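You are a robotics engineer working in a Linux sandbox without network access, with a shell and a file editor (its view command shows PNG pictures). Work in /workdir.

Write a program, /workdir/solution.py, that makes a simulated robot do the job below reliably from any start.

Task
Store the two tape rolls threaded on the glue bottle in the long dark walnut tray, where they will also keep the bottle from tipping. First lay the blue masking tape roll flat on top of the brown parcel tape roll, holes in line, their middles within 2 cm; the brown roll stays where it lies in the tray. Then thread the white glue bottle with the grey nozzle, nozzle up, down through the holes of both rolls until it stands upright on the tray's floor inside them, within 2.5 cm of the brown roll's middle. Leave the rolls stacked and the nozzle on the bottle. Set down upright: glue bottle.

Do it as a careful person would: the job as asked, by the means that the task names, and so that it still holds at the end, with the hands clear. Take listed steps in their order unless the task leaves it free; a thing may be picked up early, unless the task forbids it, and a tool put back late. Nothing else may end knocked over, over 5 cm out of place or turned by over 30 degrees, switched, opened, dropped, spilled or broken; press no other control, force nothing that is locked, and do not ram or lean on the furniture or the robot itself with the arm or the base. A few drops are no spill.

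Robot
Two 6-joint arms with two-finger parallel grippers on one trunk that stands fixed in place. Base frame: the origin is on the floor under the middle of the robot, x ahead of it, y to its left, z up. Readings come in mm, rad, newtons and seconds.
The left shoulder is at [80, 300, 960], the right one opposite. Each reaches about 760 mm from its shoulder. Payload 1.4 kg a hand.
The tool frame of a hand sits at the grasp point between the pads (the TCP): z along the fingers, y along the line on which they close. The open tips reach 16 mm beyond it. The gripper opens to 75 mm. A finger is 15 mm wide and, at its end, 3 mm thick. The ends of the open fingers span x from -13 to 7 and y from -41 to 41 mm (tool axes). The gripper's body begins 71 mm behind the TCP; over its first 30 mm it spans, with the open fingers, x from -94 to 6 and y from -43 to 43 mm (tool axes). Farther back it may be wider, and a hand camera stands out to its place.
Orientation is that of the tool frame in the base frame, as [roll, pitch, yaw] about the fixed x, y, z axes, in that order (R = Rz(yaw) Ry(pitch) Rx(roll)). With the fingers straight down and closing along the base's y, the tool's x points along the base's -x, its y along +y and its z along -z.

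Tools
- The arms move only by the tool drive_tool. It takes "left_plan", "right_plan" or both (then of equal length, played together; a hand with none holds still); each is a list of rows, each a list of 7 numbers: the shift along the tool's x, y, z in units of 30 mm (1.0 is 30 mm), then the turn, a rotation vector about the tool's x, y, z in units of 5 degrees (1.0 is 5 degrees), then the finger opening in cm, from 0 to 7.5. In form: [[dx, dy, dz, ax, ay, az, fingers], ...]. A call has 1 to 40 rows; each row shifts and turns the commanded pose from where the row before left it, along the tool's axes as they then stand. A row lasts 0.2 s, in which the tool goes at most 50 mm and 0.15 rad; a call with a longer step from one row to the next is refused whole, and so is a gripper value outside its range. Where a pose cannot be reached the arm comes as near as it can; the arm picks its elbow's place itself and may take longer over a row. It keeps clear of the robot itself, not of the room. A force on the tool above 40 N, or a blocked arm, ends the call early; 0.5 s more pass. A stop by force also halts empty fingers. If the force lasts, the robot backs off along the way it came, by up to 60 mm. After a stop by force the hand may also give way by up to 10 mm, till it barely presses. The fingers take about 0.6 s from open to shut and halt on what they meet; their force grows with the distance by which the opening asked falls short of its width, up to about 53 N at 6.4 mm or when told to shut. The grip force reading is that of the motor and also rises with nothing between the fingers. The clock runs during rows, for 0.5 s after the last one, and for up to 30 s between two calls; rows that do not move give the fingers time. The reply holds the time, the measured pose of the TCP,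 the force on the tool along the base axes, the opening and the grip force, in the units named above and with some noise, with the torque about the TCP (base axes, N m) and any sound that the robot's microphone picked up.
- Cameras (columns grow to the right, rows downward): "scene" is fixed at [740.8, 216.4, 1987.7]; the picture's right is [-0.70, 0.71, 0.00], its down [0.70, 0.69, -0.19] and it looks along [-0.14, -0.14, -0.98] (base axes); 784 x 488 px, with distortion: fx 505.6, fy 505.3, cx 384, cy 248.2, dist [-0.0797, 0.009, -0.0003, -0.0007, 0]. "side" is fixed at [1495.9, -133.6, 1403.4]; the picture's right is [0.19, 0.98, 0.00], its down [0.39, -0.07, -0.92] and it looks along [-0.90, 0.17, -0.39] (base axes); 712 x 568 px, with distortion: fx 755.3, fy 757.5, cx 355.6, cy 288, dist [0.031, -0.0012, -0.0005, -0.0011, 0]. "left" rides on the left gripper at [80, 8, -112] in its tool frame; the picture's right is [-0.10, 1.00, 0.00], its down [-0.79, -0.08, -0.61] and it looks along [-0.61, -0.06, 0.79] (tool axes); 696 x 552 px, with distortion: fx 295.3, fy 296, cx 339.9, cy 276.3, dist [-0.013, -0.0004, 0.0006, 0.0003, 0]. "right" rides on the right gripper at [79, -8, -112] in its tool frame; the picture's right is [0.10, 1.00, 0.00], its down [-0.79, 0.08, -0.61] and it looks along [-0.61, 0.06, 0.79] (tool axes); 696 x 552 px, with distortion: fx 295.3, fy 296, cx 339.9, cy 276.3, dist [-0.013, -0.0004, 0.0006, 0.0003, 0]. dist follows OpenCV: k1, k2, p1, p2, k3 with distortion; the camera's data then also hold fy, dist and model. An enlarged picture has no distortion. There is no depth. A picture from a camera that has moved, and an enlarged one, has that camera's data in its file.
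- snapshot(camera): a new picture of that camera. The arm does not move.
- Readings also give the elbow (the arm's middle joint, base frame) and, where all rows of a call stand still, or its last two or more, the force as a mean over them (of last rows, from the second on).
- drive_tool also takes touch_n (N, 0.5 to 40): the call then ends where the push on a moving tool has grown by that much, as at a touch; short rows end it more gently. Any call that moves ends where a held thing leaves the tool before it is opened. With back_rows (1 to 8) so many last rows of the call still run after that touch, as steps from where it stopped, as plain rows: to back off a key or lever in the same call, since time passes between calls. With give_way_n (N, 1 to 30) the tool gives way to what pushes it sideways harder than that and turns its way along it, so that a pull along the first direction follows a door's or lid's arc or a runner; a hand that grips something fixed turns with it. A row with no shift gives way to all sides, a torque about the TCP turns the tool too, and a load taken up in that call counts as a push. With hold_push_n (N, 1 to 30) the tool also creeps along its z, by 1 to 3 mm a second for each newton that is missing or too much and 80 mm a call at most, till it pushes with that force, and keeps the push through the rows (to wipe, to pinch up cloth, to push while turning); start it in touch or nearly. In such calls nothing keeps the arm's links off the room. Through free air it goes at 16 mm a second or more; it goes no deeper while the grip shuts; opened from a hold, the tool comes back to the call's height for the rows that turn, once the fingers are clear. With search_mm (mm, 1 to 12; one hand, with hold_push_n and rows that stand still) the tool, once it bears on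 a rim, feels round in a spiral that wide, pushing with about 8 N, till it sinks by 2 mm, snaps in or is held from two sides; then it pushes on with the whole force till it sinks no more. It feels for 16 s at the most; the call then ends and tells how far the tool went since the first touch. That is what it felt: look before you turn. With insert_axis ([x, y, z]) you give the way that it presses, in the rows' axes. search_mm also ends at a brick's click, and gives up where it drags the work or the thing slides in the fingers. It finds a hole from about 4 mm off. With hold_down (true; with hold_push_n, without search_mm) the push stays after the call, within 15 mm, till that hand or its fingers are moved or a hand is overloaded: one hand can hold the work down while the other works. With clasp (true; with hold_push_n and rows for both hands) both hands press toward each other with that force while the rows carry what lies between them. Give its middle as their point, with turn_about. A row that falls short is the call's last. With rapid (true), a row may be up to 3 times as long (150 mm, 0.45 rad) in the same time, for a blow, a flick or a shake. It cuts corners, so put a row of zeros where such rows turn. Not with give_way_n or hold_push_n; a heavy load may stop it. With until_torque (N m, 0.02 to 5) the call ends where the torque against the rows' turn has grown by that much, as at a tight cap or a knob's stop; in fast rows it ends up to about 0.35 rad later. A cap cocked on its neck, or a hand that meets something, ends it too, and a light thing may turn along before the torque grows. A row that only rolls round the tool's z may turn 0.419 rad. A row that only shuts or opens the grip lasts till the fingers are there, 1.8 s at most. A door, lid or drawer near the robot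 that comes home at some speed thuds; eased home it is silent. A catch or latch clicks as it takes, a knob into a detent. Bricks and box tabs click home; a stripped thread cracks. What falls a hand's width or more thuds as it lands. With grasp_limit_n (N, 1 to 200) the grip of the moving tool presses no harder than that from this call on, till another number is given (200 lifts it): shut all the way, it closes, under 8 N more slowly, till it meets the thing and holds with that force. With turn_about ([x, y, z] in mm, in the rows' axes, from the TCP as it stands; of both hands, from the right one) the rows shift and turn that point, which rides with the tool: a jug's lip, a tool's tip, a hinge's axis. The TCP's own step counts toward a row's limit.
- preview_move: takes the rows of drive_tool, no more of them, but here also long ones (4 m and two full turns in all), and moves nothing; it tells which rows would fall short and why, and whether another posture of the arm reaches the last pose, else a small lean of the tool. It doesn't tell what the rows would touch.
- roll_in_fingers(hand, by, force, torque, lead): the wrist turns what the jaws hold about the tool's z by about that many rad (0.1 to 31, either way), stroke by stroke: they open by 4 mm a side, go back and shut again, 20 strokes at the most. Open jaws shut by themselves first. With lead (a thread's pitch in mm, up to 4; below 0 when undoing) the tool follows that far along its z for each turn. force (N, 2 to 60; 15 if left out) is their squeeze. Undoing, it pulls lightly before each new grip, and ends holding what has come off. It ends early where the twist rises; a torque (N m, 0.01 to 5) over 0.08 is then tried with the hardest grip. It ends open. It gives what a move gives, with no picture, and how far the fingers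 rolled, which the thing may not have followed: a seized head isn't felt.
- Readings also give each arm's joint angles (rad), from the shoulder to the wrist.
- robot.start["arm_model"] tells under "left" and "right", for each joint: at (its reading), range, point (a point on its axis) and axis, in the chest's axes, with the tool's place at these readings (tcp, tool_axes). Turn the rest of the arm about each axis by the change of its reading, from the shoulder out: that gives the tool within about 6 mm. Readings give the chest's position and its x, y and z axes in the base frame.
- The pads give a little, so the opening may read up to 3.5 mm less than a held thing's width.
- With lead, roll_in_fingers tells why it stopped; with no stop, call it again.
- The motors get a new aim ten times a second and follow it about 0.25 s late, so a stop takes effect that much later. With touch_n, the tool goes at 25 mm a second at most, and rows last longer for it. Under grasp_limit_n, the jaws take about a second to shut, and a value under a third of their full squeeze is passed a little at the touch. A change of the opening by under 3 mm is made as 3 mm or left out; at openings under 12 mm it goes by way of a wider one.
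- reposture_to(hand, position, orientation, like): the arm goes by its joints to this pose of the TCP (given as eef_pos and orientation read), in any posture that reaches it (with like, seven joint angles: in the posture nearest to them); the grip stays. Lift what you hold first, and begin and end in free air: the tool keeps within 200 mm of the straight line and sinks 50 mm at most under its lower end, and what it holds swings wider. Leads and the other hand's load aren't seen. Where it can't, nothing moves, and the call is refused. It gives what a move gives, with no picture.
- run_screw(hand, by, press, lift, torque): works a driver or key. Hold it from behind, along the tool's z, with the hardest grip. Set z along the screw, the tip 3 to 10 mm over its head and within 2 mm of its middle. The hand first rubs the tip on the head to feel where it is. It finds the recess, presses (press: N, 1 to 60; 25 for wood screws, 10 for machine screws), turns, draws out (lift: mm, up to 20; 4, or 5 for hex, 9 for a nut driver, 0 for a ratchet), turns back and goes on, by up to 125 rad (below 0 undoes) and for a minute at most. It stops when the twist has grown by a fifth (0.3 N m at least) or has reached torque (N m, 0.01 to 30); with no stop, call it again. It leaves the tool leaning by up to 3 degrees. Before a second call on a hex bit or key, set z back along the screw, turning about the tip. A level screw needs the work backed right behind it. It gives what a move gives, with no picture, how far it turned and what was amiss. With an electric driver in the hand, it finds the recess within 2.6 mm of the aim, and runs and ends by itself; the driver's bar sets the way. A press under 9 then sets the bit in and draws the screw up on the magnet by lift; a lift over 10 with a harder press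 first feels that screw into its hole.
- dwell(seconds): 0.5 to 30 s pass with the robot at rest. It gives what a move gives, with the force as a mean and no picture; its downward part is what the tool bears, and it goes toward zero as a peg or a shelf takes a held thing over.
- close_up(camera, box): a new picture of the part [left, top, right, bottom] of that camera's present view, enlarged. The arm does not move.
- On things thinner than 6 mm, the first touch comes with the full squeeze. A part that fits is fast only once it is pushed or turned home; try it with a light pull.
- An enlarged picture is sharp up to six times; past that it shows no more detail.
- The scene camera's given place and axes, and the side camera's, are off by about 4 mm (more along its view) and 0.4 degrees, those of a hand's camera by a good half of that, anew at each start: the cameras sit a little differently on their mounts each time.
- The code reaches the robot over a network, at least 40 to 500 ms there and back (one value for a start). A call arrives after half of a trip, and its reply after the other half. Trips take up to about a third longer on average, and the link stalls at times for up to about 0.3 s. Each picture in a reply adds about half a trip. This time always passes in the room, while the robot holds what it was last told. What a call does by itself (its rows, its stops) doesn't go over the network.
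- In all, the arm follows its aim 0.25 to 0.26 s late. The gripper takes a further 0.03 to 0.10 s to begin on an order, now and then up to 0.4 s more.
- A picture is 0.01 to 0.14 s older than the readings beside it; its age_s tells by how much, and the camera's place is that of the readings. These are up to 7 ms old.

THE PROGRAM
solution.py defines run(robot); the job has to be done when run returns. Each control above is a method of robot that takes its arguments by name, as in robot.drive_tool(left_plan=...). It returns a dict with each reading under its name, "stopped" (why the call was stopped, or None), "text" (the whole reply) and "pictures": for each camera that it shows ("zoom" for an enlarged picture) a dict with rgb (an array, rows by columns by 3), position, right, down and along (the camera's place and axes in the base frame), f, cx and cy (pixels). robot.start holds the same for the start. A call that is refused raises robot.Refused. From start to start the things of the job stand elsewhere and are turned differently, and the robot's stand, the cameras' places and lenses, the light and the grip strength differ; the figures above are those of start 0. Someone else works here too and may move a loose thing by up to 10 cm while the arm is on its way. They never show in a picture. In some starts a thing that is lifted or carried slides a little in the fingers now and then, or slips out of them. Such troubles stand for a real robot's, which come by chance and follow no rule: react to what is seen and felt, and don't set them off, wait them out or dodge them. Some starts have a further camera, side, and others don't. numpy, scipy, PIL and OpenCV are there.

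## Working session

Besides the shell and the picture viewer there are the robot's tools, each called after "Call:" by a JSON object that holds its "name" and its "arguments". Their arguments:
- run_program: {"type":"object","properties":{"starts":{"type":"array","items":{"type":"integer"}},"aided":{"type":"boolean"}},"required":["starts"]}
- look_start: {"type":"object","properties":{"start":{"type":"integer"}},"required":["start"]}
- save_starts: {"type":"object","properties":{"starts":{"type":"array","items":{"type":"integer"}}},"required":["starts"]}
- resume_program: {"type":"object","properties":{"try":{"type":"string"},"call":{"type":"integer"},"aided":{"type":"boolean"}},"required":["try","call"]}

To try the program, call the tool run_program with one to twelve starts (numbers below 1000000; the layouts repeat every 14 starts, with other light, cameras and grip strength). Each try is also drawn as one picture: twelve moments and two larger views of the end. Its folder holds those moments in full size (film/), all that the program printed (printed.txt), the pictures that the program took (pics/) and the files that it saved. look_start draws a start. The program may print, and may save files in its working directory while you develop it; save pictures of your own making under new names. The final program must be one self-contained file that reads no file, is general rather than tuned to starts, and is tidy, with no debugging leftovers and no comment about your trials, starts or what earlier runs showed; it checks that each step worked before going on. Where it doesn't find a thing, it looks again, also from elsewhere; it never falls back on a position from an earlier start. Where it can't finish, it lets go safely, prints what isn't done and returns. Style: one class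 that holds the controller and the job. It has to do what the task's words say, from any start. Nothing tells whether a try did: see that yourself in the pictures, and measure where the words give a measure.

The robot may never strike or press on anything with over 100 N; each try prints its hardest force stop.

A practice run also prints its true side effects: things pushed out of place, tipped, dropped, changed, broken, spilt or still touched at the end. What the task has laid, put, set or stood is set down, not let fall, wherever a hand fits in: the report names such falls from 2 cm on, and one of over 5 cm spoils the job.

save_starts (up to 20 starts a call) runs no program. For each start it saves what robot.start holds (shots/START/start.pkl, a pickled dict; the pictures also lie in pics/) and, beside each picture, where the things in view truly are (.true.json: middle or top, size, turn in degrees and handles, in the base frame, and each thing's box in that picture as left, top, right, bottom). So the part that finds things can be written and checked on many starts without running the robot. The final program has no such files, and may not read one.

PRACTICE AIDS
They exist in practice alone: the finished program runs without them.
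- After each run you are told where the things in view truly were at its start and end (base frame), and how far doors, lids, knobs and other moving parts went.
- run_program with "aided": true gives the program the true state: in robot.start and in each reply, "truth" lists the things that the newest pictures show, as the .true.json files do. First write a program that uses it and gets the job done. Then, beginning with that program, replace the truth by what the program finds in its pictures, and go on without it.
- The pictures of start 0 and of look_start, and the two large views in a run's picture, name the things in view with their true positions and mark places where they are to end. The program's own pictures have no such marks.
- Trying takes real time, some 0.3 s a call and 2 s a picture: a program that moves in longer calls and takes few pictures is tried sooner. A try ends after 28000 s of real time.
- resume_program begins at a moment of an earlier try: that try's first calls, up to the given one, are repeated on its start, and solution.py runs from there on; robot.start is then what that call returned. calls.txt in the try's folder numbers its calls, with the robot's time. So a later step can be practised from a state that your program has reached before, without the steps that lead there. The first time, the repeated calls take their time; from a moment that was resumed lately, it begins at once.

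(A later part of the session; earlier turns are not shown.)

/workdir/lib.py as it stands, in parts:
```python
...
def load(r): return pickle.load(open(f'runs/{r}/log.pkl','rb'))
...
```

```bash
cd /workdir && cat body.py
```

```text
# ---------------------------------------------------------------- the job

class TapeStorer:
    """Controller and job. A step that goes wrong raises RuntimeError; the hand backs out and the job looks again."""

    def __init__(self, robot):
        self.robot, self.reply = robot, dict(robot.start)
        self.model = {hand: arm_model(robot.start, hand) for hand in HANDS}
        self.lens = {hand: np.linalg.inv(self.reading(hand)) @ camera_pose(robot.start["pictures"][hand])
                     for hand in HANDS}
        self.aim = {hand: self.joints(hand) for hand in HANDS}              # commanded joint angles
        self.adrift = set()                                                 # hands whose last call was cut short
        self.opening = {hand: 74.0 for hand in HANDS}
        self.trim = {hand: np.zeros(6) for hand in HANDS}
        # A hand's error is six joint offsets and a shift; its doubt also covers the twist of the thing it is after.
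        self.error = {hand: np.zeros(9) for hand in HANDS}
        self.doubt = {hand: np.diag(np.r_[JOINT_DOUBT, SHIFT_DOUBT, np.zeros(6)] ** 2) for hand in HANDS}
        self.learnt_at = dict(self.aim)
        self.where, self.unsure = {}, {}                                    # by name: pose and its covariance
        self.tall_wall_votes = 0.0
        self.hand, self.shape, self.grasp = None, None, None                # at work, on what, and its pose in the tool
        self.trail = []                                                     # the way back out of a tight place

    # ---- readings

    def call(self, tool, **arguments):
        reply = getattr(self.robot, tool)(**arguments)
        self.reply.update(reply)
        return reply

    def reading(self, hand):
        return pose(self.reply[hand + "_eef_pos"], Rotation.from_euler("xyz", self.reply[hand + "_orientation"]).as_matrix())

    def joints(self, hand):
        return solve(self.model[hand], self.reading(hand), np.array(self.reply[hand + "_joint angles"])[JOINTS])[0]

    def gap(self, hand):
        return self.reply[hand + "_finger_gap"]

    def tools_at(self, hand, q):
        return shifted(chain(self.model[hand], q + self.error[hand][:6])[0], self.error[hand][6:])

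    def tool(self, hand):
        """Where a hand truly is, as far as known."""
        return self.tools_at(hand, self.joints(hand))

    def joints_for(self, hand, tools):
        """The readings at which a hand truly has these poses, and by how much they miss."""
        q, miss = solve(self.model[hand], shifted(tools, -self.error[hand][6:]), self.model[hand]["at"])
        return q - self.error[hand][:6], miss

    def place_of(self, shape):
        if shape is self.shape and self.grasp is not None:
            return self.tool(self.hand) @ self.grasp
        return self.where[shape["name"]]

    def things(self):
        return [(shape, self.place_of(shape)) for shape in (TRAY, BROWN, BLUE, BOTTLE) if shape["name"] in self.where]

    # ---- moving

    def drive(self, hand, aims, pace):
        """Moves the command through joint angles, in rows of at most pace mm."""
        model, path = self.model[hand], [self.aim[hand]]
        for aim in aims:
            tools = chain(model, np.linspace(path[-1], aim, 9))[0]
            steps = np.linalg.norm(difference(tools[1:], tools[:-1]).reshape(8, 2, 3), axis=2) / [pace, 0.1]
            path += list(np.linspace(path[-1], aim, int(8 * steps.max()) + 2)[1:])
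        for first in range(0, len(path) - 1, 40):
            part = np.array(path[first:first + 41])
            tools = chain(model, part)[0]
            steps = difference(np.linalg.inv(tools[:-1]) @ tools[1:], np.eye(4))
            rows = np.c_[steps[:, :3] / 30, np.degrees(steps[:, 3:]) / 5, np.full(len(steps), self.opening[hand] / 10)]
            reply = self.call("drive_tool", **{hand + "_plan": rows.tolist()})
            self.aim[hand] = part[-1]
            if reply["stopped"] or "out of reach" in reply["text"]:
                self.aim[hand] = self.joints(hand)
                self.adrift.add(hand)
                raise RuntimeError(f"the {hand} arm was stopped ({reply['stopped'] or 'out of reach'})")

    def aim_for(self, hand, goal, before, press):
        """The command that brings soft, sticky joints to a goal, with the load held up or pressed down."""
        jacobian = chain(self.model[hand], goal)[1]
        lift = -press * jacobian[2]
        if hand == self.hand and self.grasp is not None and not press:
            lever = self.tools_at(hand, goal)[:3, :3] @ placed(self.grasp, self.shape["centre"] * UP)
            lift = self.shape["weight"] * (jacobian[2] + np.cross(jacobian[3:].T, lever)[:, 2])
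        aim = goal + lift / STIFFNESS + FRICTION * np.clip((goal - before) / 0.003, -1, 1) + self.trim[hand]
        return np.clip(aim, *self.model[hand]["limits"].T)

    def move(self, hand, tools, pace=25.0, corrections=0, press=0.0):
        """Takes a hand through true poses, then corrects it at the last one. Returns how far it is from there."""
        goals, misses = self.joints_for(hand, np.array(tools))
        if misses.max() > 6:
            raise RuntimeError(f"the {hand} arm cannot reach there")
        for left in range(corrections, -1, -1):
            befores = [self.joints(hand), *goals[:-1]]
            self.drive(hand, [self.aim_for(hand, *pair, press) for pair in zip(goals, befores)], pace)
            goals = goals[-1:]
            off = difference(self.tool(hand), self.tools_at(hand, goals[0]))
            distance = np.linalg.norm(off[:3])
            if not left or distance < 1.6 and np.linalg.norm(off[3:]) < 0.012:
                break
            if distance > 18:
                raise RuntimeError(f"something is in the {hand} hand's way")
            self.trim[hand] += np.clip(0.35 * (goals[0] - self.joints(hand)), -0.008, 0.008)
        return off[:3]

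    def fingers(self, hand, opening):
        self.opening[hand] = opening
        self.call("drive_tool", **{hand + "_plan": [[0, 0, 0, 0, 0, 0, opening / 10]] * 4})

    def regain(self, hand):
        """After a call that was cut short, sets the command to a known pose again."""
        if hand in self.adrift:
            q = self.joints(hand)
            aim = self.aim_for(hand, q, q, 0.0)
            tool = chain(self.model[hand], aim)[0]
            self.call("reposture_to", hand=hand, position=tool[:3, 3].tolist(), like=self.reply[hand + "_joint angles"],
                      orientation=Rotation.from_matrix(tool[:3, :3]).as_euler("xyz").tolist())
            self.aim[hand] = aim
            self.adrift.discard(hand)

    # ---- choosing poses

    def crowding(self, hand, tools, opening, ignored=None, grasp=None):
        """A cost for each tool pose that is about 1 where the hand, or what it holds, touches something."""
        parts = hand_parts(opening, self.lens[hand])
        groups = [(skin(parts[:2]), 12, 12), (skin(parts[2:]), -8, 0)]       # points, leeway to the bench, to a roll
        if grasp is not None:
            heights = np.linspace(0, ignored["height"], 6)
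            groups.append((placed(grasp, np.vstack([ring(ignored["radius"], z) for z in heights])), 0, 0))
        cost = 0.0
        for points, to_bench, to_roll in groups:
            points = placed(tools, points)
            gaps = [points[..., 2].min(-1) - BENCH + to_bench]
            gaps += [distance_to(shape, frame, points).min(-1) + to_roll * (shape["name"].endswith("roll"))
                     for shape, frame in self.things() if shape is not ignored]
            cost += np.exp(-np.maximum(gaps, -20) / 7).sum(0)
        return cost

    def strain(self, hand, q):
        """A cost for each set of readings that is about 1 at full stretch or at a joint's limit."""
        model = self.model[hand]
        places = chain(model, q)[2]
        slack = model["reach"] - np.linalg.norm(places[:, 3] - places[:, 1], axis=1)
        margin = np.delete(np.minimum(q - model["limits"][:, 0], model["limits"][:, 1] - q), 2, axis=1).min(1)
        return np.exp(-slack / 6) + np.exp(-np.maximum(margin, -0.1) / 0.05)

    def cost(self, hand, tools, opening, ignored):
        model, cost = self.model[hand], np.full(len(tools), 99.0)
        wrists = placed(tools, np.array([[-44.0, 0, -200]]))[:, 0]
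        near = np.flatnonzero((np.linalg.norm(wrists - model["points"][1], axis=1) < model["reach"] + 100)
                              & (wrists[:, 2] > BENCH + 60))
        if len(near):
            q, miss = self.joints_for(hand, tools[near])
            near, q = near[miss < 1], q[miss < 1]
        if len(near):
            cost[near] = self.strain(hand, q) + self.crowding(hand, tools[near], opening, ignored)
        return cost

    def eased(self, hand, tool, backs, leans, ignored):
        """The pose itself or, where the arm has it easier so, one drawn back or tipped by some of these amounts."""
        options = grid(backs, leans)
        back = unit((self.model[hand]["points"][1] - tool[:3, 3]) * [1, 1, 0])
        tools = nudged(tool, np.c_[options[:, :1] * back, -np.radians(options[:, 1:]) * tool[:3, 1]])
        costs = self.cost(hand, tools, self.width(hand), ignored) + np.abs(options) @ [0.004, 0.015]
        return tools[costs.argmin()]

    def width(self, hand):
        return self.opening[hand] or self.gap(hand)

    def travel(self, hand, routes, corrections=0):
        """Takes the clearest of some routes, the earlier ones by preference."""
        grasp = self.grasp if hand == self.hand else None
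        ignored = None if grasp is None else self.shape
        costs = []
        for index, route in enumerate(routes):
            goals, misses = self.joints_for(hand, np.array(route))
            stations = [self.joints(hand), *goals]
            q = np.vstack([np.linspace(a, b, 13)[1:] for a, b in zip(stations, stations[1:])])
            crowding = self.crowding(hand, self.tools_at(hand, q), self.width(hand), ignored, grasp).reshape(-1, 12)
            costs.append(crowding[1:].max() + 0.3 * crowding[0].max() + 0.03 * index + 99 * (misses.max() > 3))
        if min(costs) > 2:
            raise RuntimeError(f"the {hand} hand has no clear way")
        self.move(hand, routes[np.argmin(costs)], corrections=corrections)

    def go(self, hand, goal, corrections=0):
        """Takes an empty hand to a pose, over what is in between."""
        start = self.tool(hand)
        middle = nudged(start, difference(goal, start) / 2)
        routes = [[self.eased(hand, shifted(tool, max(0, height - tool[2, 3]) * UP), (0, 40), (0, 15, 30), None)
                   for tool in (start, middle)] + [goal] for height in BENCH + np.array([120, 160, 210])]
        self.travel(hand, routes, corrections)

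    def park(self, hand, outward=0.0):
        side = np.sign(self.model[hand]["points"][1, 1])
        shoulder = self.model[hand]["points"][1]
        self.go(hand, pose([shoulder[0] + 260 - outward / 2, shoulder[1] - side * outward, BENCH + 90],
                           pointing(-side * outward / 5, 15)))

    # ---- looking

    def view(self, camera, around=None):
        """A new picture, enlarged about a point if one is given."""
        if around is None:
            pic = self.call("snapshot", camera=camera)["pictures"][camera]
        else:
            whole = self.robot.start["pictures"][camera]
            size = np.array(whole["rgb"].shape[1::-1])
            half = size * min(0.5, 150 * whole["f"] / np.linalg.norm(around - whole["position"]) / size[1])
            middle = np.clip(project(dict(whole, pose=camera_pose(whole)), around), half, size - half)
            pic = self.call("close_up", camera=camera, box=[*(middle - half).tolist(), *(middle + half).tolist()])
            pic = pic["pictures"]["zoom"]
        parts, cube = [], grid(*[(-30, 30)] * 3)
        for hand in HANDS:
            own = hand_parts(self.gap(hand), self.lens[hand])
            parts += [placed(self.tool(hand), corners) for corners in (own[:5] if hand == camera else own)]
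            places = chain(self.model[hand], self.joints(hand))[2]
            parts.append(np.vstack([cube + places[2], cube + places[3]]))
        correction = self.tool(camera) @ np.linalg.inv(self.reading(camera)) if camera in HANDS else np.eye(4)
        return prepared(pic, correction, parts, self.things())

    def learn(self, hand, pic, shape, sign, noise=None):
        """Updates a hand's error from where a thing shows: sign is 1 if the thing rides on the hand, -1 if the camera does.

        Without a noise of its own, the thing is the one that the hand is after, and its pose is updated too.
        """
        q, frame = self.joints(hand), self.place_of(shape)
        drift = (0.08 * JOINT_DOUBT) ** 2 + (0.7 * JOINT_DOUBT * (q - self.learnt_at[hand])) ** 2
        doubt = self.doubt[hand] + np.diag(np.r_[drift, np.full(3, 0.5), np.zeros(6)])
        effect = np.c_[chain(self.model[hand], q + self.error[hand][:6])[1], np.eye(6, 3)]
        effect[:3] += np.cross(effect[3:].T, frame[:3, 3] - self.tool(hand)[:3, 3]).T
        effect = np.c_[sign * effect, np.eye(6) * (noise is None)]
        spread = effect @ doubt @ effect.T + (0 if noise is None else noise)
        score, twist, information = locate(pic, shape, frame, spread)
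        if score < shape["sure"]:
            return False
        gain = doubt @ effect.T @ np.linalg.inv(spread)
        self.error[hand] = self.error[hand] + (gain @ twist)[:9]
        self.doubt[hand] = doubt - gain @ (spread - np.linalg.inv(np.linalg.inv(spread) + information)) @ gain.T
        self.learnt_at[hand] = q
        if noise is None:
            self.where[shape["name"]] = nudged(frame, (gain @ twist)[9:])
        return True

    def confirm(self, shape, frame, spread, camera="scene", pic=None):
        """Looks closely for a thing near a pose, and notes where it is if it is there."""
        pic = pic or self.view(camera, placed(frame, shape["height"] / 2 * UP))
        score, twist, _ = locate(pic, shape, frame, spread)
        frame = nudged(frame, twist)
        face = placed(frame, face_of(shape))
        face = face[visible(pic, shape, face)]
        blue = len(face) > 2 and sample(pic["tones"], project(pic, face)[None])[0, :, 0].mean() > 0.4
        if score < shape["sure"] or len(face) > 2 and blue != (shape is BLUE):
            return False
        self.where[shape["name"]] = frame
        self.unsure[shape["name"]] = spread_of(1.2 if camera == "scene" else 15, 0.5, 0.2)
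        return True

    def still_there(self, shape):
        return self.confirm(shape, self.place_of(shape), spread_of(2.5))

    def viewpoints(self):
        """Cameras to search with, one after the other, with the hands moved out of the way or into place."""
        yield "scene"
        free = [hand for hand in HANDS if hand != self.hand or self.grasp is None]
        for outward in (0.0, 130.0):
            for hand in free:
                self.park(hand, outward)
            yield "scene"
< truncated lines 273-283 >
....where.pop(shape["name"], None)
        steps = np.arange(-50, 50, 2.5)
        levels = [FLOOR] if shape is BROWN else [BENCH]
        for camera in self.viewpoints():
            pic = self.view(camera)
            found = sweep(pic, shape, pose(grid(range(450, 901, 100), range(-550, 551, 100), levels)), grid(steps, steps, [0]))
            tried = [frame for other, frame in self.things() if other is not TRAY and shape is BOTTLE]
            for _, frame in found[:12]:
                if len(tried) < 6 and all(apart(frame, other) > 45 for other in tried):
                    tried.append(frame)
                    if self.confirm(shape, frame, spread_of(3 if camera == "scene" else 12)):
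                        return
                    if camera != "scene" and self.confirm(shape, frame, spread_of(3), camera, pic if camera in HANDS else None):
                        return
        raise LookupError(f"the {shape['name']} was not found")

    def find_tray(self):
        """Finds the tray round the brown roll."""
        pic, foot = self.view("scene"), self.place_of(BROWN)[:3, 3] - (FLOOR - BENCH) * UP
        frame = sweep(pic, TRAY, pose(foot, turn(np.outer(np.radians(np.arange(0, 360, 3)), UP))),
                      grid(range(-174, 175, 6), range(-30, 31, 6), [0]))[0][1]
        steps, fits = np.arange(-10, 10.1, 1), []
        close = self.view("scene", foot)
        for flip in (0, 180):
            yaws = np.radians(flip + np.arange(-2, 2.1, 0.5))
            fits.append(sweep(pic, TRAY, nudged(frame, np.outer(yaws, np.eye(6)[5])), grid(steps, steps, [0]))[0])
        score, twist, _ = locate(close, TRAY, fits[0][1], spread_of(1.5, yaw=0.3))
        if score < TRAY["sure"]:
            raise LookupError("the tray was not found")
        self.where["tray"], self.tall_wall_votes = nudged(fits[0][1], twist), fits[0][0] - fits[1][0]
        self.vote_on_tall_wall(close)

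    def vote_on_tall_wall(self, pic):
        """From above, the tray looks much the same either way round: every view of it has a say."""
        frames = [self.where["tray"], nudged(self.where["tray"], np.pi * np.eye(6)[5])]
        scores = [locate(pic, TRAY, frame, spread_of(2, 2, 0.3, 1))[0] for frame in frames]
        self.tall_wall_votes += scores[0] - scores[1]
        if self.tall_wall_votes < 0:
            self.where["tray"], self.tall_wall_votes = frames[1], -self.tall_wall_votes

    def check_grasp(self, rough=False):
        """Checks that the thing is still held, and sees in the hand's camera how it sits in the fingers."""
        if abs(self.gap(self.hand) - self.shape["width"]) > 9:
            raise RuntimeError(f"the {self.shape['name']} is not held as it should be")
        pic, frame = self.view(self.hand), self.place_of(self.shape)
        for spread in (spread_of(2.5, 3, 3), spread_of(7, 8, 9)):
            score, twist, _ = locate(pic, self.shape, frame, spread)
            if score > self.shape["sure"] + 0.05:
                self.grasp = np.linalg.inv(self.tool(self.hand)) @ nudged(frame, twist)
                return True
        return False

    # ---- planning

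    def goal_of(self, shape):
        """Where a thing belongs."""
        brown = self.place_of(BROWN)
        if shape is BLUE:
            return shifted(brown, BROWN["height"] * UP)
        return pose([*(brown[:2, 3] + self.place_of(BLUE)[:2, 3]) / 2, FLOOR])

    def descent(self, shape, target):
        """Heights above a target at which a thing stops on its way down, and how far it may lean there."""
        if shape is BLUE:
            return [(32, 8), (10, 2)]
        if apart(target, self.place_of(BROWN)) > 30:
            return [(50, 9), (14, 0)]
        rim = BROWN["height"] + BLUE["height"]
        return [(rim + 36, 9), (rim + 11, 6), (rim - 28, 3), (14, 0)]

    def place_costs(self, hand, shape, grasps, target, headings):
        rise, lean = self.descent(shape, target)[0]
        costs = [self.cost(hand, np.concatenate([holding(grasp, frame, headings, tip) for grasp in grasps]), opening, shape)
                 for frame, tip, opening in ((target, 0, shape["release"]), (shifted(target, rise * UP), lean, shape["width"]))]
        return (costs[0] + 0.5 * costs[1]).reshape(len(grasps), -1)

    def pick_costs(self, hand, shape, grasps, headings):
        """Costs of grasps by heading. The hand comes in from its own side by preference, where least is unknown."""
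        frame = self.place_of(shape)
        tools = np.concatenate([holding(grasp, frame, headings) for grasp in grasps])
        costs = self.cost(hand, tools, shape["opening"], shape)
        able = np.flatnonzero(costs < AWKWARD)
        for back, rise, _ in shape["approach"][:-1] if len(able) else ():
            shifts = rise * UP - back * unit(tools[able, :3, 2] * [1, 1, 0])
            costs[able] += 0.5 * self.crowding(hand, shifted(tools[able], shifts), shape["opening"], shape)
        way = frame[:2, 3] - self.model[hand]["points"][1, :2]
        askew = (headings - np.degrees(np.arctan2(way[1], way[0])) + 180) % 360 - 180
        return costs.reshape(len(grasps), -1) + 0.2 * (askew / 60) ** 2 + 0.001 * (np.linalg.norm(way) - 600)

    def plan_pick(self, shape, hands):
        """The hand, grasp and heading that best serve both for picking a thing up and for putting it in its place."""
        grasps, insecurity = grasps_of(shape)
        headings, plans = np.arange(-180, 180, 4.0), []
        for hand in hands:
            picks = self.pick_costs(hand, shape, grasps, headings)
            if picks.min() < AWKWARD:
                places = self.place_costs(hand, shape, grasps, self.goal_of(shape), headings).min(1)
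                totals = picks.min(1) + insecurity + np.where(places < AWKWARD, places, 3) + 99 * (picks.min(1) > AWKWARD)
                best = totals.argmin()
                plans.append((totals[best], hand, grasps[best], headings[picks[best].argmin()]))
        if not plans:
            raise RuntimeError(f"no hand can get at the {shape['name']}")
        return min(plans, key=lambda plan: plan[0])[1:]

    def place_heading(self, target):
        """The best heading for setting the held thing down at a target, or None if there is no good one."""
        headings = np.arange(-120, 120, 1.5)
        costs = self.place_costs(self.hand, self.shape, [self.grasp], target, headings)[0]
        return headings[costs.argmin()] if costs.min() < 1.25 * AWKWARD else None

    def over(self, target, heading, rise, lean):
        """The tool pose that holds the thing above a target, leaning no more than the arm's reach calls for."""
        leans = np.linspace(0, lean, 4)
        tools = holding(self.grasp, shifted(target, rise * UP), heading, leans)
        return tools[(self.cost(self.hand, tools, self.shape["width"], self.shape) + 0.015 * leans).argmin()]

    # ---- steps

    def pick(self, shape):
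        hand, grasp, heading = self.plan_pick(shape, HANDS)
        self.hand, self.shape, self.opening[hand] = hand, shape, shape["opening"]

        def approach(back, rise, leans):
            tool = holding(grasp, self.place_of(shape), heading, offset=[-back, 0, rise])
            return self.eased(hand, tool, [0], leans, shape)

        self.go(hand, approach(*shape["approach"][0]))
        before = self.place_of(shape)
        if not self.still_there(shape) or apart(before, self.place_of(shape)) > 5:
            raise RuntimeError(f"the {shape['name']} is no longer where it was")
        self.doubt[hand][9:], self.doubt[hand][:, 9:] = 0, 0
        self.doubt[hand][9:, 9:] = self.unsure[shape["name"]]
        if not self.learn(hand, self.view(hand), shape, -1):
            raise RuntimeError(f"the {hand} hand's camera does not see the {shape['name']} where it should be")
        self.vote_on_tall_wall(self.view(hand))
        _, grasp, heading = self.plan_pick(shape, [hand])
        for index, stage in enumerate(shape["approach"]):
            tool = approach(*stage)
            off = self.move(hand, [tool], pace=12 if index > 1 else 25, corrections=2 * (index > 0))
            self.trail.append(tool)
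            if not self.learn(hand, self.view(hand), shape, -1) and not self.still_there(shape):
                raise RuntimeError(f"the {shape['name']} is no longer where it was")
        tool = holding(grasp, self.place_of(shape), heading)
        off = self.move(hand, [tool], pace=8, corrections=1)
        if np.abs(off).max() > 7:
            raise RuntimeError(f"the {hand} hand did not get round the {shape['name']}")
        self.learn(hand, self.view(hand), shape, -1)
        if np.linalg.norm(difference(self.tool(hand), tool)[:3]) > 3:
            self.move(hand, [tool], pace=8)
        self.fingers(hand, 0)
        if abs(self.gap(hand) - shape["width"]) > 6:
            self.fingers(hand, shape["opening"])
            raise RuntimeError(f"the fingers did not close on the {shape['name']}")
        self.grasp, self.trail = np.linalg.inv(self.tool(hand)) @ self.place_of(shape), []
        self.check_grasp()
        self.move(hand, [self.eased(hand, shifted(self.tool(hand), 35 * UP), (0, 5), (0, 3, 6), shape)], pace=12)

    def carry(self, target, heading, short=0.0):
        """Brings the held thing above a target, or to some distance short of there."""
        hand, start, foot = self.hand, self.tool(self.hand), self.place_of(self.shape)[2, 3]
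        rise, lean = self.descent(self.shape, target)[0]
        target = shifted(target, -short * pointing(heading, 90)[:, 2])
        routes = []
        for extra in (0, 20, 40, 70):
            lifted = shifted(start, max(0, target[2, 3] + rise + extra - foot) * UP)
            routes.append([self.eased(hand, lifted, (0, 15, 35, 60), (0, 5, 10), self.shape),
                           self.over(target, heading, rise + extra, lean), self.over(target, heading, rise, lean)])
        self.travel(hand, routes, corrections=1)

    def line_up(self):
        """Above the rolls: looks at them and at the held thing once more."""
        hand, shape = self.hand, self.shape
        self.check_grasp()
        pic = self.view("scene", placed(self.place_of(shape), shape["height"] / 2 * UP))
        self.learn(hand, pic, shape, 1, spread_of(1, 4, 1.5))
        if shape is BLUE and not self.learn(hand, self.view(hand), BROWN, -1, spread_of(1.5, 1, 0.5)):
            raise RuntimeError("the brown roll is not seen where it was")

    def set_down(self, target, heading):
        """Lowers the held thing from above a target until it stands, lets go and draws the hand clear."""
        hand, shape = self.hand, self.shape
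        for index, stage in enumerate(self.descent(shape, target)):
            tool = self.over(target, heading, *stage)
            off = self.move(hand, [tool], pace=10, corrections=(1, 3, 1, 1)[index])
            self.trail.append(tool)
            if index == 1 and self.check_grasp():
                again = self.over(target, heading, *stage)
                if np.linalg.norm(difference(again, self.tool(hand))[:3]) > 2.5:
                    off = self.move(hand, [again], pace=10, corrections=2)
            if off[2] > 9:
                raise RuntimeError(f"the {shape['name']} caught on something on its way down")
        self.move(hand, [holding(self.grasp, shifted(target, -5 * UP), heading)], pace=5, press=0.8)
        height = self.place_of(shape)[2, 3] - target[2, 3]
        if not -8 < height < 8:
            raise RuntimeError(f"the {shape['name']} came to rest {height:.0f} mm off its level")
        self.release()
        self.where[shape["name"]] = target

    def release(self):
        hand, shape = self.hand, self.shape
        self.where[shape["name"]], self.grasp = self.place_of(shape), None
        self.move(hand, [self.tool(hand)])
        self.fingers(hand, shape["release"])

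    def withdraw(self):
        """Leads the working hand back the way it came in; an empty one goes on to its parking place."""
        hand, shape = self.hand, self.shape
        if hand is None:
            return
        if self.grasp is not None and self.gap(hand) < shape["width"] / 2:
            print(f"The {shape['name']} has slipped out of the fingers.")
            self.where[shape["name"]], self.grasp = self.place_of(shape), None
        trail, self.trail = self.trail[::-1], []
        if trail:
            self.move(hand, trail, pace=15)
        self.regain(hand)
        if self.grasp is None:
            tool = self.tool(hand)
            if shape is BOTTLE:
                self.move(hand, [self.eased(hand, shifted(tool, 20 * UP - 90 * unit(tool[:3, 2] * [1, 1, 0])), [0], (0, -10), None)])
            self.park(hand)
            self.hand = self.shape = None

    def deliver(self):
        shape = self.shape
        self.check_grasp()
        below = BROWN if shape is BLUE else BLUE
        if not self.still_there(below):
            self.find(below)
        heading = self.place_heading(self.goal_of(shape))
        if heading is None:
            raise RuntimeError("relay needed")
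        if shape is BOTTLE:
            self.carry(self.goal_of(shape), heading, 65)
            if not self.still_there(below):
                raise RuntimeError("the rolls are not seen where they were")
        self.carry(self.goal_of(shape), heading)
        self.line_up()
        heading = self.place_heading(self.goal_of(shape))
        if heading is None:
            raise RuntimeError("relay needed")
        self.set_down(self.goal_of(shape), heading)

    def survey(self):
        """Brings the places of the things up to date."""
        if "tray" not in self.where:
            self.find(BROWN)
            self.find_tray()
        for shape in (BLUE, BOTTLE):
            if shape["name"] not in self.where or not self.confirm(shape, self.place_of(shape), spread_of(5)):
                self.find(shape)

    def missing(self):
        """The thing that has to be put in its place next, or None when the job is done."""
        brown, blue, bottle = (self.place_of(shape) for shape in (BROWN, BLUE, BOTTLE))
        threaded = apart(bottle, brown) < 20 and bottle[2, 3] < FLOOR + 8 and lean_of(bottle) < 8
        stacked = (apart(blue, brown) < (18 if threaded else 8) and lean_of(blue) < 5
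                   and abs(blue[2, 3] - FLOOR - BROWN["height"]) < 8)
        return BLUE if not stacked else BOTTLE if not threaded else None

    def run(self):
        for _ in range(8):
            try:
                if self.grasp is None:
                    self.survey()
                    if self.missing() is None:
                        print("Done: the rolls are stacked and the glue bottle stands inside them.")
                        return
                    self.pick(self.missing())
                self.deliver()
            except RuntimeError as trouble:
                print(f"Backing out: {trouble}.")
            self.withdraw()
        print("Not done.")


def run(robot):
    TapeStorer(robot).run()
```

```bash
cd /workdir && cat devtail.py mk.py lg.sh ov.py lib.py p1.py
```

```text
# ---- development only
import io, contextlib, pickle, traceback, time as _time
np.set_printoptions(precision=1, suppress=True, linewidth=220)
_NAMES = {"blue roll": "masking tape", "brown roll": "parcel tape roll", "glue bottle": "glue bottle", "tray": "walnut tray"}
_J = {}
_locate0 = locate
def locate(pic, shape, guess, spread):
    score, twist, info = _locate0(pic, shape, guess, spread)
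    j = _J['j']; frame = nudged(guess, twist); n = len(_J['fits'])
    T = j.truth.get(_NAMES[shape['name']]); err = ''
    if T and shape is not TRAY:
        c = placed(frame, {"blue roll": 12.5, "brown roll": 24, "glue bottle": 74}[shape['name']] * UP)
        err = f"vs truth {c - np.array(T['centre'])} tilt {lean_of(frame):.1f}/{T['tilt']}"
    print(f"    fit{n:03d} {pic['cam']:6s} {shape['name']:11s} score {score:.2f} tw {twist[:3]} {np.degrees(twist[3:])} at {frame[:3,3]} {err}")
    im = np.ascontiguousarray(pic['rgb'][..., ::-1]).astype(np.uint8)
    for f, col in ((guess, (0, 0, 255)), (frame, (0, 255, 0))):
        L = visible_outline(pic, shape, f, 4.0)
        if L is not None:
            for u, v in project(pic, placed(f, L[0])): cv2.circle(im, (int(u * 16), int(v * 16)), 10, col, -1, cv2.LINE_AA, 4)
    cv2.putText(im, f"{n} {shape['name']} {score:.2f}", (5, im.shape[0] - 8), 0, 0.6, (0, 255, 255), 2)
    _J['ims'].append(cv2.imencode('.jpg', im, [1, 88])[1])
    _J['fits'].append(dict(pic=pic['n'], shape=shape['name'], guess=guess, spread=spread, score=score, twist=twist))
    return score, twist, info
class Dev(TapeStorer):
    def __init__(s, robot):
        s.truth = {}; s.ncall = 0; s.upd(robot.start); super().__init__(robot)
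    def upd(s, r):
        for t in r.get('truth') or []: s.truth[t['name']] = t
    def call(s, tool, **a):
        r = super().call(tool, **a); s.upd(r); s.ncall += 1
        if r['stopped'] or 'reach' in r['text']: print('  !!', s.ncall, tool, r['stopped'], [l for l in r['text'].split('\n') if 'reach' in l])
        snd = [l for l in r['text'].split('\n') if 'sound' in l or 'heard' in l or 'thud' in l]
        if snd: print('  !! sound', snd)
        return r
    def view(s, camera, around=None):
        p = super().view(camera, around); p['cam'] = camera; p['n'] = len(_J['pics'])
        _J['pics'].append(dict(call=s.ncall, things=[(sh['name'], f) for sh, f in p['things']], truth=dict(s.truth),
                               png=cv2.imencode('.png', p['rgb'])[1], **{k: v for k, v in p.items() if k not in ('edges', 'tones', 'sharp', 'soft', 'hazy', 'things', 'rgb')}))
        return p
    def move(s, hand, tools, *a, **k):
        n = s.ncall
        try: off = super().move(hand, tools, *a, **k)
        except RuntimeError: print('  move failed', hand, tools[-1][:3, 3], 'at', s.tool(hand)[:3, 3]); raise
        t = tools[-1]
        print(f"  c{s.ncall} t{s.reply['t']:.0f} move {hand} {t[:3,3]} h{np.degrees(np.arctan2(-t[0,1],t[1,1])):.0f} tilt{np.degrees(np.arccos(-t[2,2])):.0f} calls {s.ncall-n} off {off} rot {np.degrees(difference(s.tool(hand),t)[3:])} F {np.array(s.reply[hand+'_wrist_force'])} gap {s.gap(hand)}")
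        return off
    def learn(s, hand, pic, shape, sign, noise=None):
        ok = super().learn(hand, pic, shape, sign, noise)
        d = difference(s.tool(hand), s.reading(hand))
        print(f"    learn {ok} hand error {d[:3]} {np.degrees(d[3:])}")
        return ok
    def plan_pick(s, shape, hands):
        r = super().plan_pick(shape, hands); t = np.linalg.inv(r[1])
        print('  plan', r[0], 'tilt %.0f tcp %s' % (np.degrees(np.arccos(-t[2, 2])), t[:3, 3]), 'heading', r[2]); return r
    def fingers(s, hand, opening, *a, **k):
        super().fingers(hand, opening, *a, **k); print(f"  c{s.ncall} fingers {opening} -> {s.gap(hand)} force {s.reply[hand+'_finger_force']}")
def _wrap(name):
    f = getattr(TapeStorer, name, None)
    if f is None: return
    def g(s, *a, **k):
        print(f"{name} c{s.ncall} t{s.reply['t']:.0f}", [x['name'] for x in a if isinstance(x, dict)]); return f(s, *a, **k)
    setattr(Dev, name, g)
for _n in ('survey', 'find', 'find_tray', 'pick', 'deliver', 'carry', 'line_up', 'set_down', 'release', 'withdraw', 'park', 'regain', 'set_aside', 'give_up'): _wrap(_n)
def run(robot):
    buf = io.StringIO(); _J.update(fits=[], ims=[], pics=[]); t0 = _time.process_time()
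    with contextlib.redirect_stdout(buf):
        try:
            j = _J['j'] = Dev(robot); j.run()
        except Exception: print('CRASH', traceback.format_exc())
    text = buf.getvalue(); open('out.txt', 'w').write(text)
    pickle.dump({k: _J[k] for k in ('fits', 'ims', 'pics')}, open('log.pkl', 'wb'))
    lines = text.split('\n')
    print('\n'.join(l for l in lines if l[:1].isupper() or l.startswith('  !!')), f'cpu {_time.process_time()-t0:.0f}')
import sys
s=open('/workdir/head.py').read().rstrip()+'\n\n'+open('/workdir/body.py').read()
open('/workdir/sol.py','w').write(s)
if len(sys.argv)>1:
    if sys.argv[1]=='dev': s+='\n\n'+open('/workdir/devtail.py').read()
    open('/workdir/solution.py','w').write(s)
#!/bin/bash
# lg.sh run from to
sed -n "${2:-1},${3:-400}p" runs/$1/out.txt | sed -E 's/ +/ /g; s/\[ /[/g; s/ \]/]/g; s/-0\.([] ])/0\1/g; s/([0-9])\.([] ])/\1\2/g' | cut -c1-170
import sys,pickle,cv2,glob,numpy as np
from mont import mont
d=sys.argv[1]; L=pickle.load(open(glob.glob(f'runs/{d}/**/log.pkl',recursive=True)[0],'rb'))
ids=[int(a) for a in sys.argv[4:]] or range(len(L['ims']))
mont([cv2.imdecode(L['ims'][i],1) for i in ids],int(sys.argv[2]),'view/a.png',float(sys.argv[3]))
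from sol import *
import pickle,glob,time,sys
np.set_printoptions(precision=1,suppress=True,linewidth=200)
SH={s['name']:s for s in (BLUE,BROWN,BOTTLE,TRAY)}
def load(r): return pickle.load(open(f'runs/{r}/log.pkl','rb'))
def getpic(L,n):
    p=dict(L['pics'][n]); p['rgb']=cv2.imdecode(p['png'],1); pose_=p['pose']
    q=prepared(p,np.eye(4),p['parts'],[(SH[a],b) for a,b in p['things']]); q['pose']=pose_; return q
def overlay(pic,items,label=''):
    im=np.ascontiguousarray(pic['rgb'][...,::-1]).astype(np.uint8)
    for shape,f,col in items:
        Ls=visible_outline(pic,shape,f,4.0)
        if Ls is not None:
            for u,v in project(pic,placed(f,Ls[0])): cv2.circle(im,(int(u*16),int(v*16)),14,col,-1,cv2.LINE_AA,4)
    cv2.putText(im,label,(5,im.shape[0]-8),0,0.8,(0,255,255),2); return im
def tool_of(p):
    # recover the tool from the first finger hull of the picture's own hand
    k=0 if p['cam']=='left' else 8
    A=p['parts'][k+2]; B=grid((-94,6),(-46,46),(-90,-68))
    R=Rotation.align_vectors(A-A.mean(0),B-B.mean(0))[0].as_matrix(); return pose(A.mean(0)-R@B.mean(0),R)
from sol import *
import pickle,json,time,sys
np.set_printoptions(precision=2,suppress=True,linewidth=200)
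class R: pass
def setup(s):
    r=R(); r.start=pickle.load(open(f'shots/{s}/start.pkl','rb')); T={t['name']:t for t in json.load(open(f'shots/{s}/pics/000_scene.true.json'))['things']}
    j=TapeStorer(r)
    for n,k,z in (('blue roll','masking tape',BENCH),('brown roll','parcel tape roll',FLOOR),('glue bottle','glue bottle',BENCH),('tray','walnut tray',BENCH)): j.where[n]=pose([*T[k]['centre'][:2],z])
    return j
def describe(g):
    t=np.linalg.inv(g); return 'tilt %.0f tcp %s'%(np.degrees(np.arccos(-t[2,2])),t[:3,3].round(0))
if __name__=='__main__':
  for s in map(int,sys.argv[1:]):
    j=setup(s)
    for shape in (BLUE,BOTTLE):
        t0=time.time(); hand,g,h=j.plan_pick(shape,HANDS); dt=time.time()-t0
        t=holding(g,j.place_of(shape),np.array([h])); q=j.joints_for(hand,t)[0]
        out='%s %s h %.0f strain %.2f crowd %.2f'%(hand,describe(g),h,j.strain(hand,q)[0],j.crowding(hand,t,shape['opening'],shape)[0])
        hs=np.arange(-120,120,1.5); c=j.place_costs(hand,shape,[g],j.goal_of(shape),hs)[0]; h=hs[c.argmin()]
        t=holding(g,j.goal_of(shape),np.array([h])); q=j.joints_for(hand,t)[0]
        print(s,out,'| place h %.0f cost %.2f strain %.2f crowd %.2f'%(h,c.min(),j.strain(hand,q)[0],j.crowding(hand,t,shape['release'],shape)[0]),'%.1fs'%dt)
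        j.where[shape['name']]=j.goal_of(shape)
```

```bash
cd /workdir && sed -n 268,290p body.py; ls; cat p2.py | head -40; cat shots/0/pics/000_scene.true.json | python3 -c "
import json,sys
for t in json.load(sys.stdin)['things']: print({k:v for k,v in t.items()})
" | cut -c1-260
```

```text
        free = [hand for hand in HANDS if hand != self.hand or self.grasp is None]
        for outward in (0.0, 130.0):
            for hand in free:
                self.park(hand, outward)
            yield "scene"
        if "side" in self.robot.start["pictures"]:
            yield "side"
        for hand in free:
            shoulder = self.model[hand]["points"][1]
            self.go(hand, pose([shoulder[0] + 370, shoulder[1] * 0.85, BENCH + 200], pointing(0, 40)))
            yield hand
            self.park(hand)

    def find(self, shape):
        """Searches the whole bench for a thing."""
        self.where.pop(shape["name"], None)
        steps = np.arange(-50, 50, 2.5)
        levels = [FLOOR] if shape is BROWN else [BENCH]
        for camera in self.viewpoints():
            pic = self.view(camera)
            found = sweep(pic, shape, pose(grid(range(450, 901, 100), range(-550, 551, 100), levels)), grid(steps, steps, [0]))
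            tried = [frame for other, frame in self.things() if other is not TRAY and shape is BOTTLE]
            for _, frame in found[:12]:
aided_v1.py
b1.py
body.py
c1.py
c2.py
cam.py
core.py
devtail.py
e1.py
e1.txt
e2.py
e3.py
e4.py
e5.py
e6.py
e7.py
e8.py
exp1.py
exp2.py
exp3.py
g1.py
g2.py
head.py
j1.py
k1.py
k2.py
k3.py
kin.py
l1.py
lg.sh
lib.py
mk.py
mont.py
ov.py
p1.py
p2.py
pics
r1.py
runs
shots
sol.py
solution.py
start0
t1.py
t2.py
tools_overview.py
v1.py
v2.py
view
vis.py
from p1 import *
j=setup(1); hs=np.arange(-72,-14,4.0)
print('     ',hs)
for wall in (-47,47):
  for tilt in (40,42,44,46,48,50,52):
    g=np.linalg.inv(pose([0,wall,18],pointing(0,tilt))); t=holding(g,j.goal_of(BLUE),hs); q,miss=j.joints_for('left',t)
    st=np.where(miss<1,j.strain('left',q),9); cr=j.crowding('left',t,38,BLUE)
    print(wall,tilt,' '.join('%.1f/%.1f'%(a,b) if a<9 else '   -   ' for a,b in zip(st,cr)))
g=np.linalg.inv(pose([0,-47,18],pointing(0,46))); t=holding(g,j.goal_of(BLUE),np.array([-45.])); q,miss=j.joints_for('left',t); print(q)
print(placed(t[0],placed(j.lens['left'],np.array([0,0,-14.]))))
{'name': 'masking tape', 'centre': [540.0, 316.0, 872.0], 'size': [112.0, 112.0, 25.0], 'yaw': 53.0, 'tilt': 0, 'foot_top_z': [860.0, 885.0], 'box': [453, 291, 507, 343]}
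{'name': 'parcel tape roll', 'centre': [658.0, 82.0, 890.0], 'size': [110.0, 107.0, 48.0], 'yaw': 0.0, 'tilt': 0, 'foot_top_z': [866.0, 914.0], 'box': [340, 253, 391, 305]}
{'name': 'glue bottle', 'centre': [623.0, -67.0, 934.0], 'size': [54.0, 54.0, 148.0], 'yaw': 106.0, 'tilt': 0, 'foot_top_z': [860.0, 1008.0], 'box': [313, 199, 343, 236]}
{'name': 'walnut tray', 'centre': [758.0, 82.0, 909.0], 'size': [490.0, 200.0, 97.0], 'yaw': 0.0, 'tilt': 0, 'foot_top_z': [860.0, 957.0], 'box': [209, 194, 447, 432]}
{'name': 'thin lath', 'centre': [564.0, -372.0, 866.0], 'size': [211.0, 13.0, 12.0], 'yaw': 5.0, 'tilt': 0, 'foot_top_z': [860.0, 872.0], 'box': [231, 89, 293, 153]}
{'name': 'fibreboard offcut', 'centre': [561.0, -250.0, 884.0], 'size': [183.0, 160.0, 4.0], 'yaw': 66.0, 'tilt': 0, 'foot_top_z': [882.0, 886.0], 'box': [253, 129, 335, 182]}
{'name': 'short plank', 'centre': [602.0, -188.0, 871.0], 'size': [275.0, 75.0, 22.0], 'yaw': 0.0, 'tilt': 0, 'foot_top_z': [860.0, 882.0], 'box': [246, 130, 356, 234]}
{'name': 'spruce slat', 'centre': [602.0, -420.0, 865.0], 'size': [200.0, 67.0, 11.0], 'yaw': 13.0, 'tilt': 0, 'foot_top_z': [860.0, 871.0], 'box': [214, 78, 272, 147]}
{'name': 'stained rail', 'centre': [652.0, -328.0, 871.0], 'size': [385.0, 45.0, 22.0], 'yaw': 0.0, 'tilt': 0, 'foot_top_z': [860.0, 882.0], 'box': [184, 95, 311, 220]}
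{'name': 'inner runner rail', 'centre': [645.0, -370.0, 892.0], 'moves': 'slides', 'axis': [-0.93, 0.36, 0.0], 'now': 0.0, 'shut_open': [0.0, 140.0], 'box': [227, 120, 274, 142]}
{'name': 'drawer runner', 'centre': [646.0, -370.0, 891.0], 'size': [210.0, 17.0, 10.0], 'yaw': -21.0, 'tilt': 0, 'foot_top_z': [886.0, 897.0], 'box': [226, 118, 277, 144]}
{'name': 'tapered strip', 'centre': [608.0, -480.0, 869.0], 'size': [290.0, 15.0, 18.0], 'yaw': 6.0, 'tilt': 0, 'foot_top_z': [860.0, 878.0], 'box': [203, 60, 261, 119]}
{'name': 'glue nozzle cap', 'centre': [623.0, -67.0, 1016.0], 'size': [29.0, 29.0, 41.0], 'yaw': 106.0, 'tilt': 0, 'foot_top_z': [995.0, 1036.0], 'box': [317, 199, 333, 215]}
{'name': 'clipped box side', 'centre': [763.0, -528.0, 902.0], 'size': [220.0, 485.0, 16.0], 'yaw': -3.0, 'tilt': 8, 'foot_top_z': [860.0, 945.0], 'box': [64, 37, 235, 228]}
```

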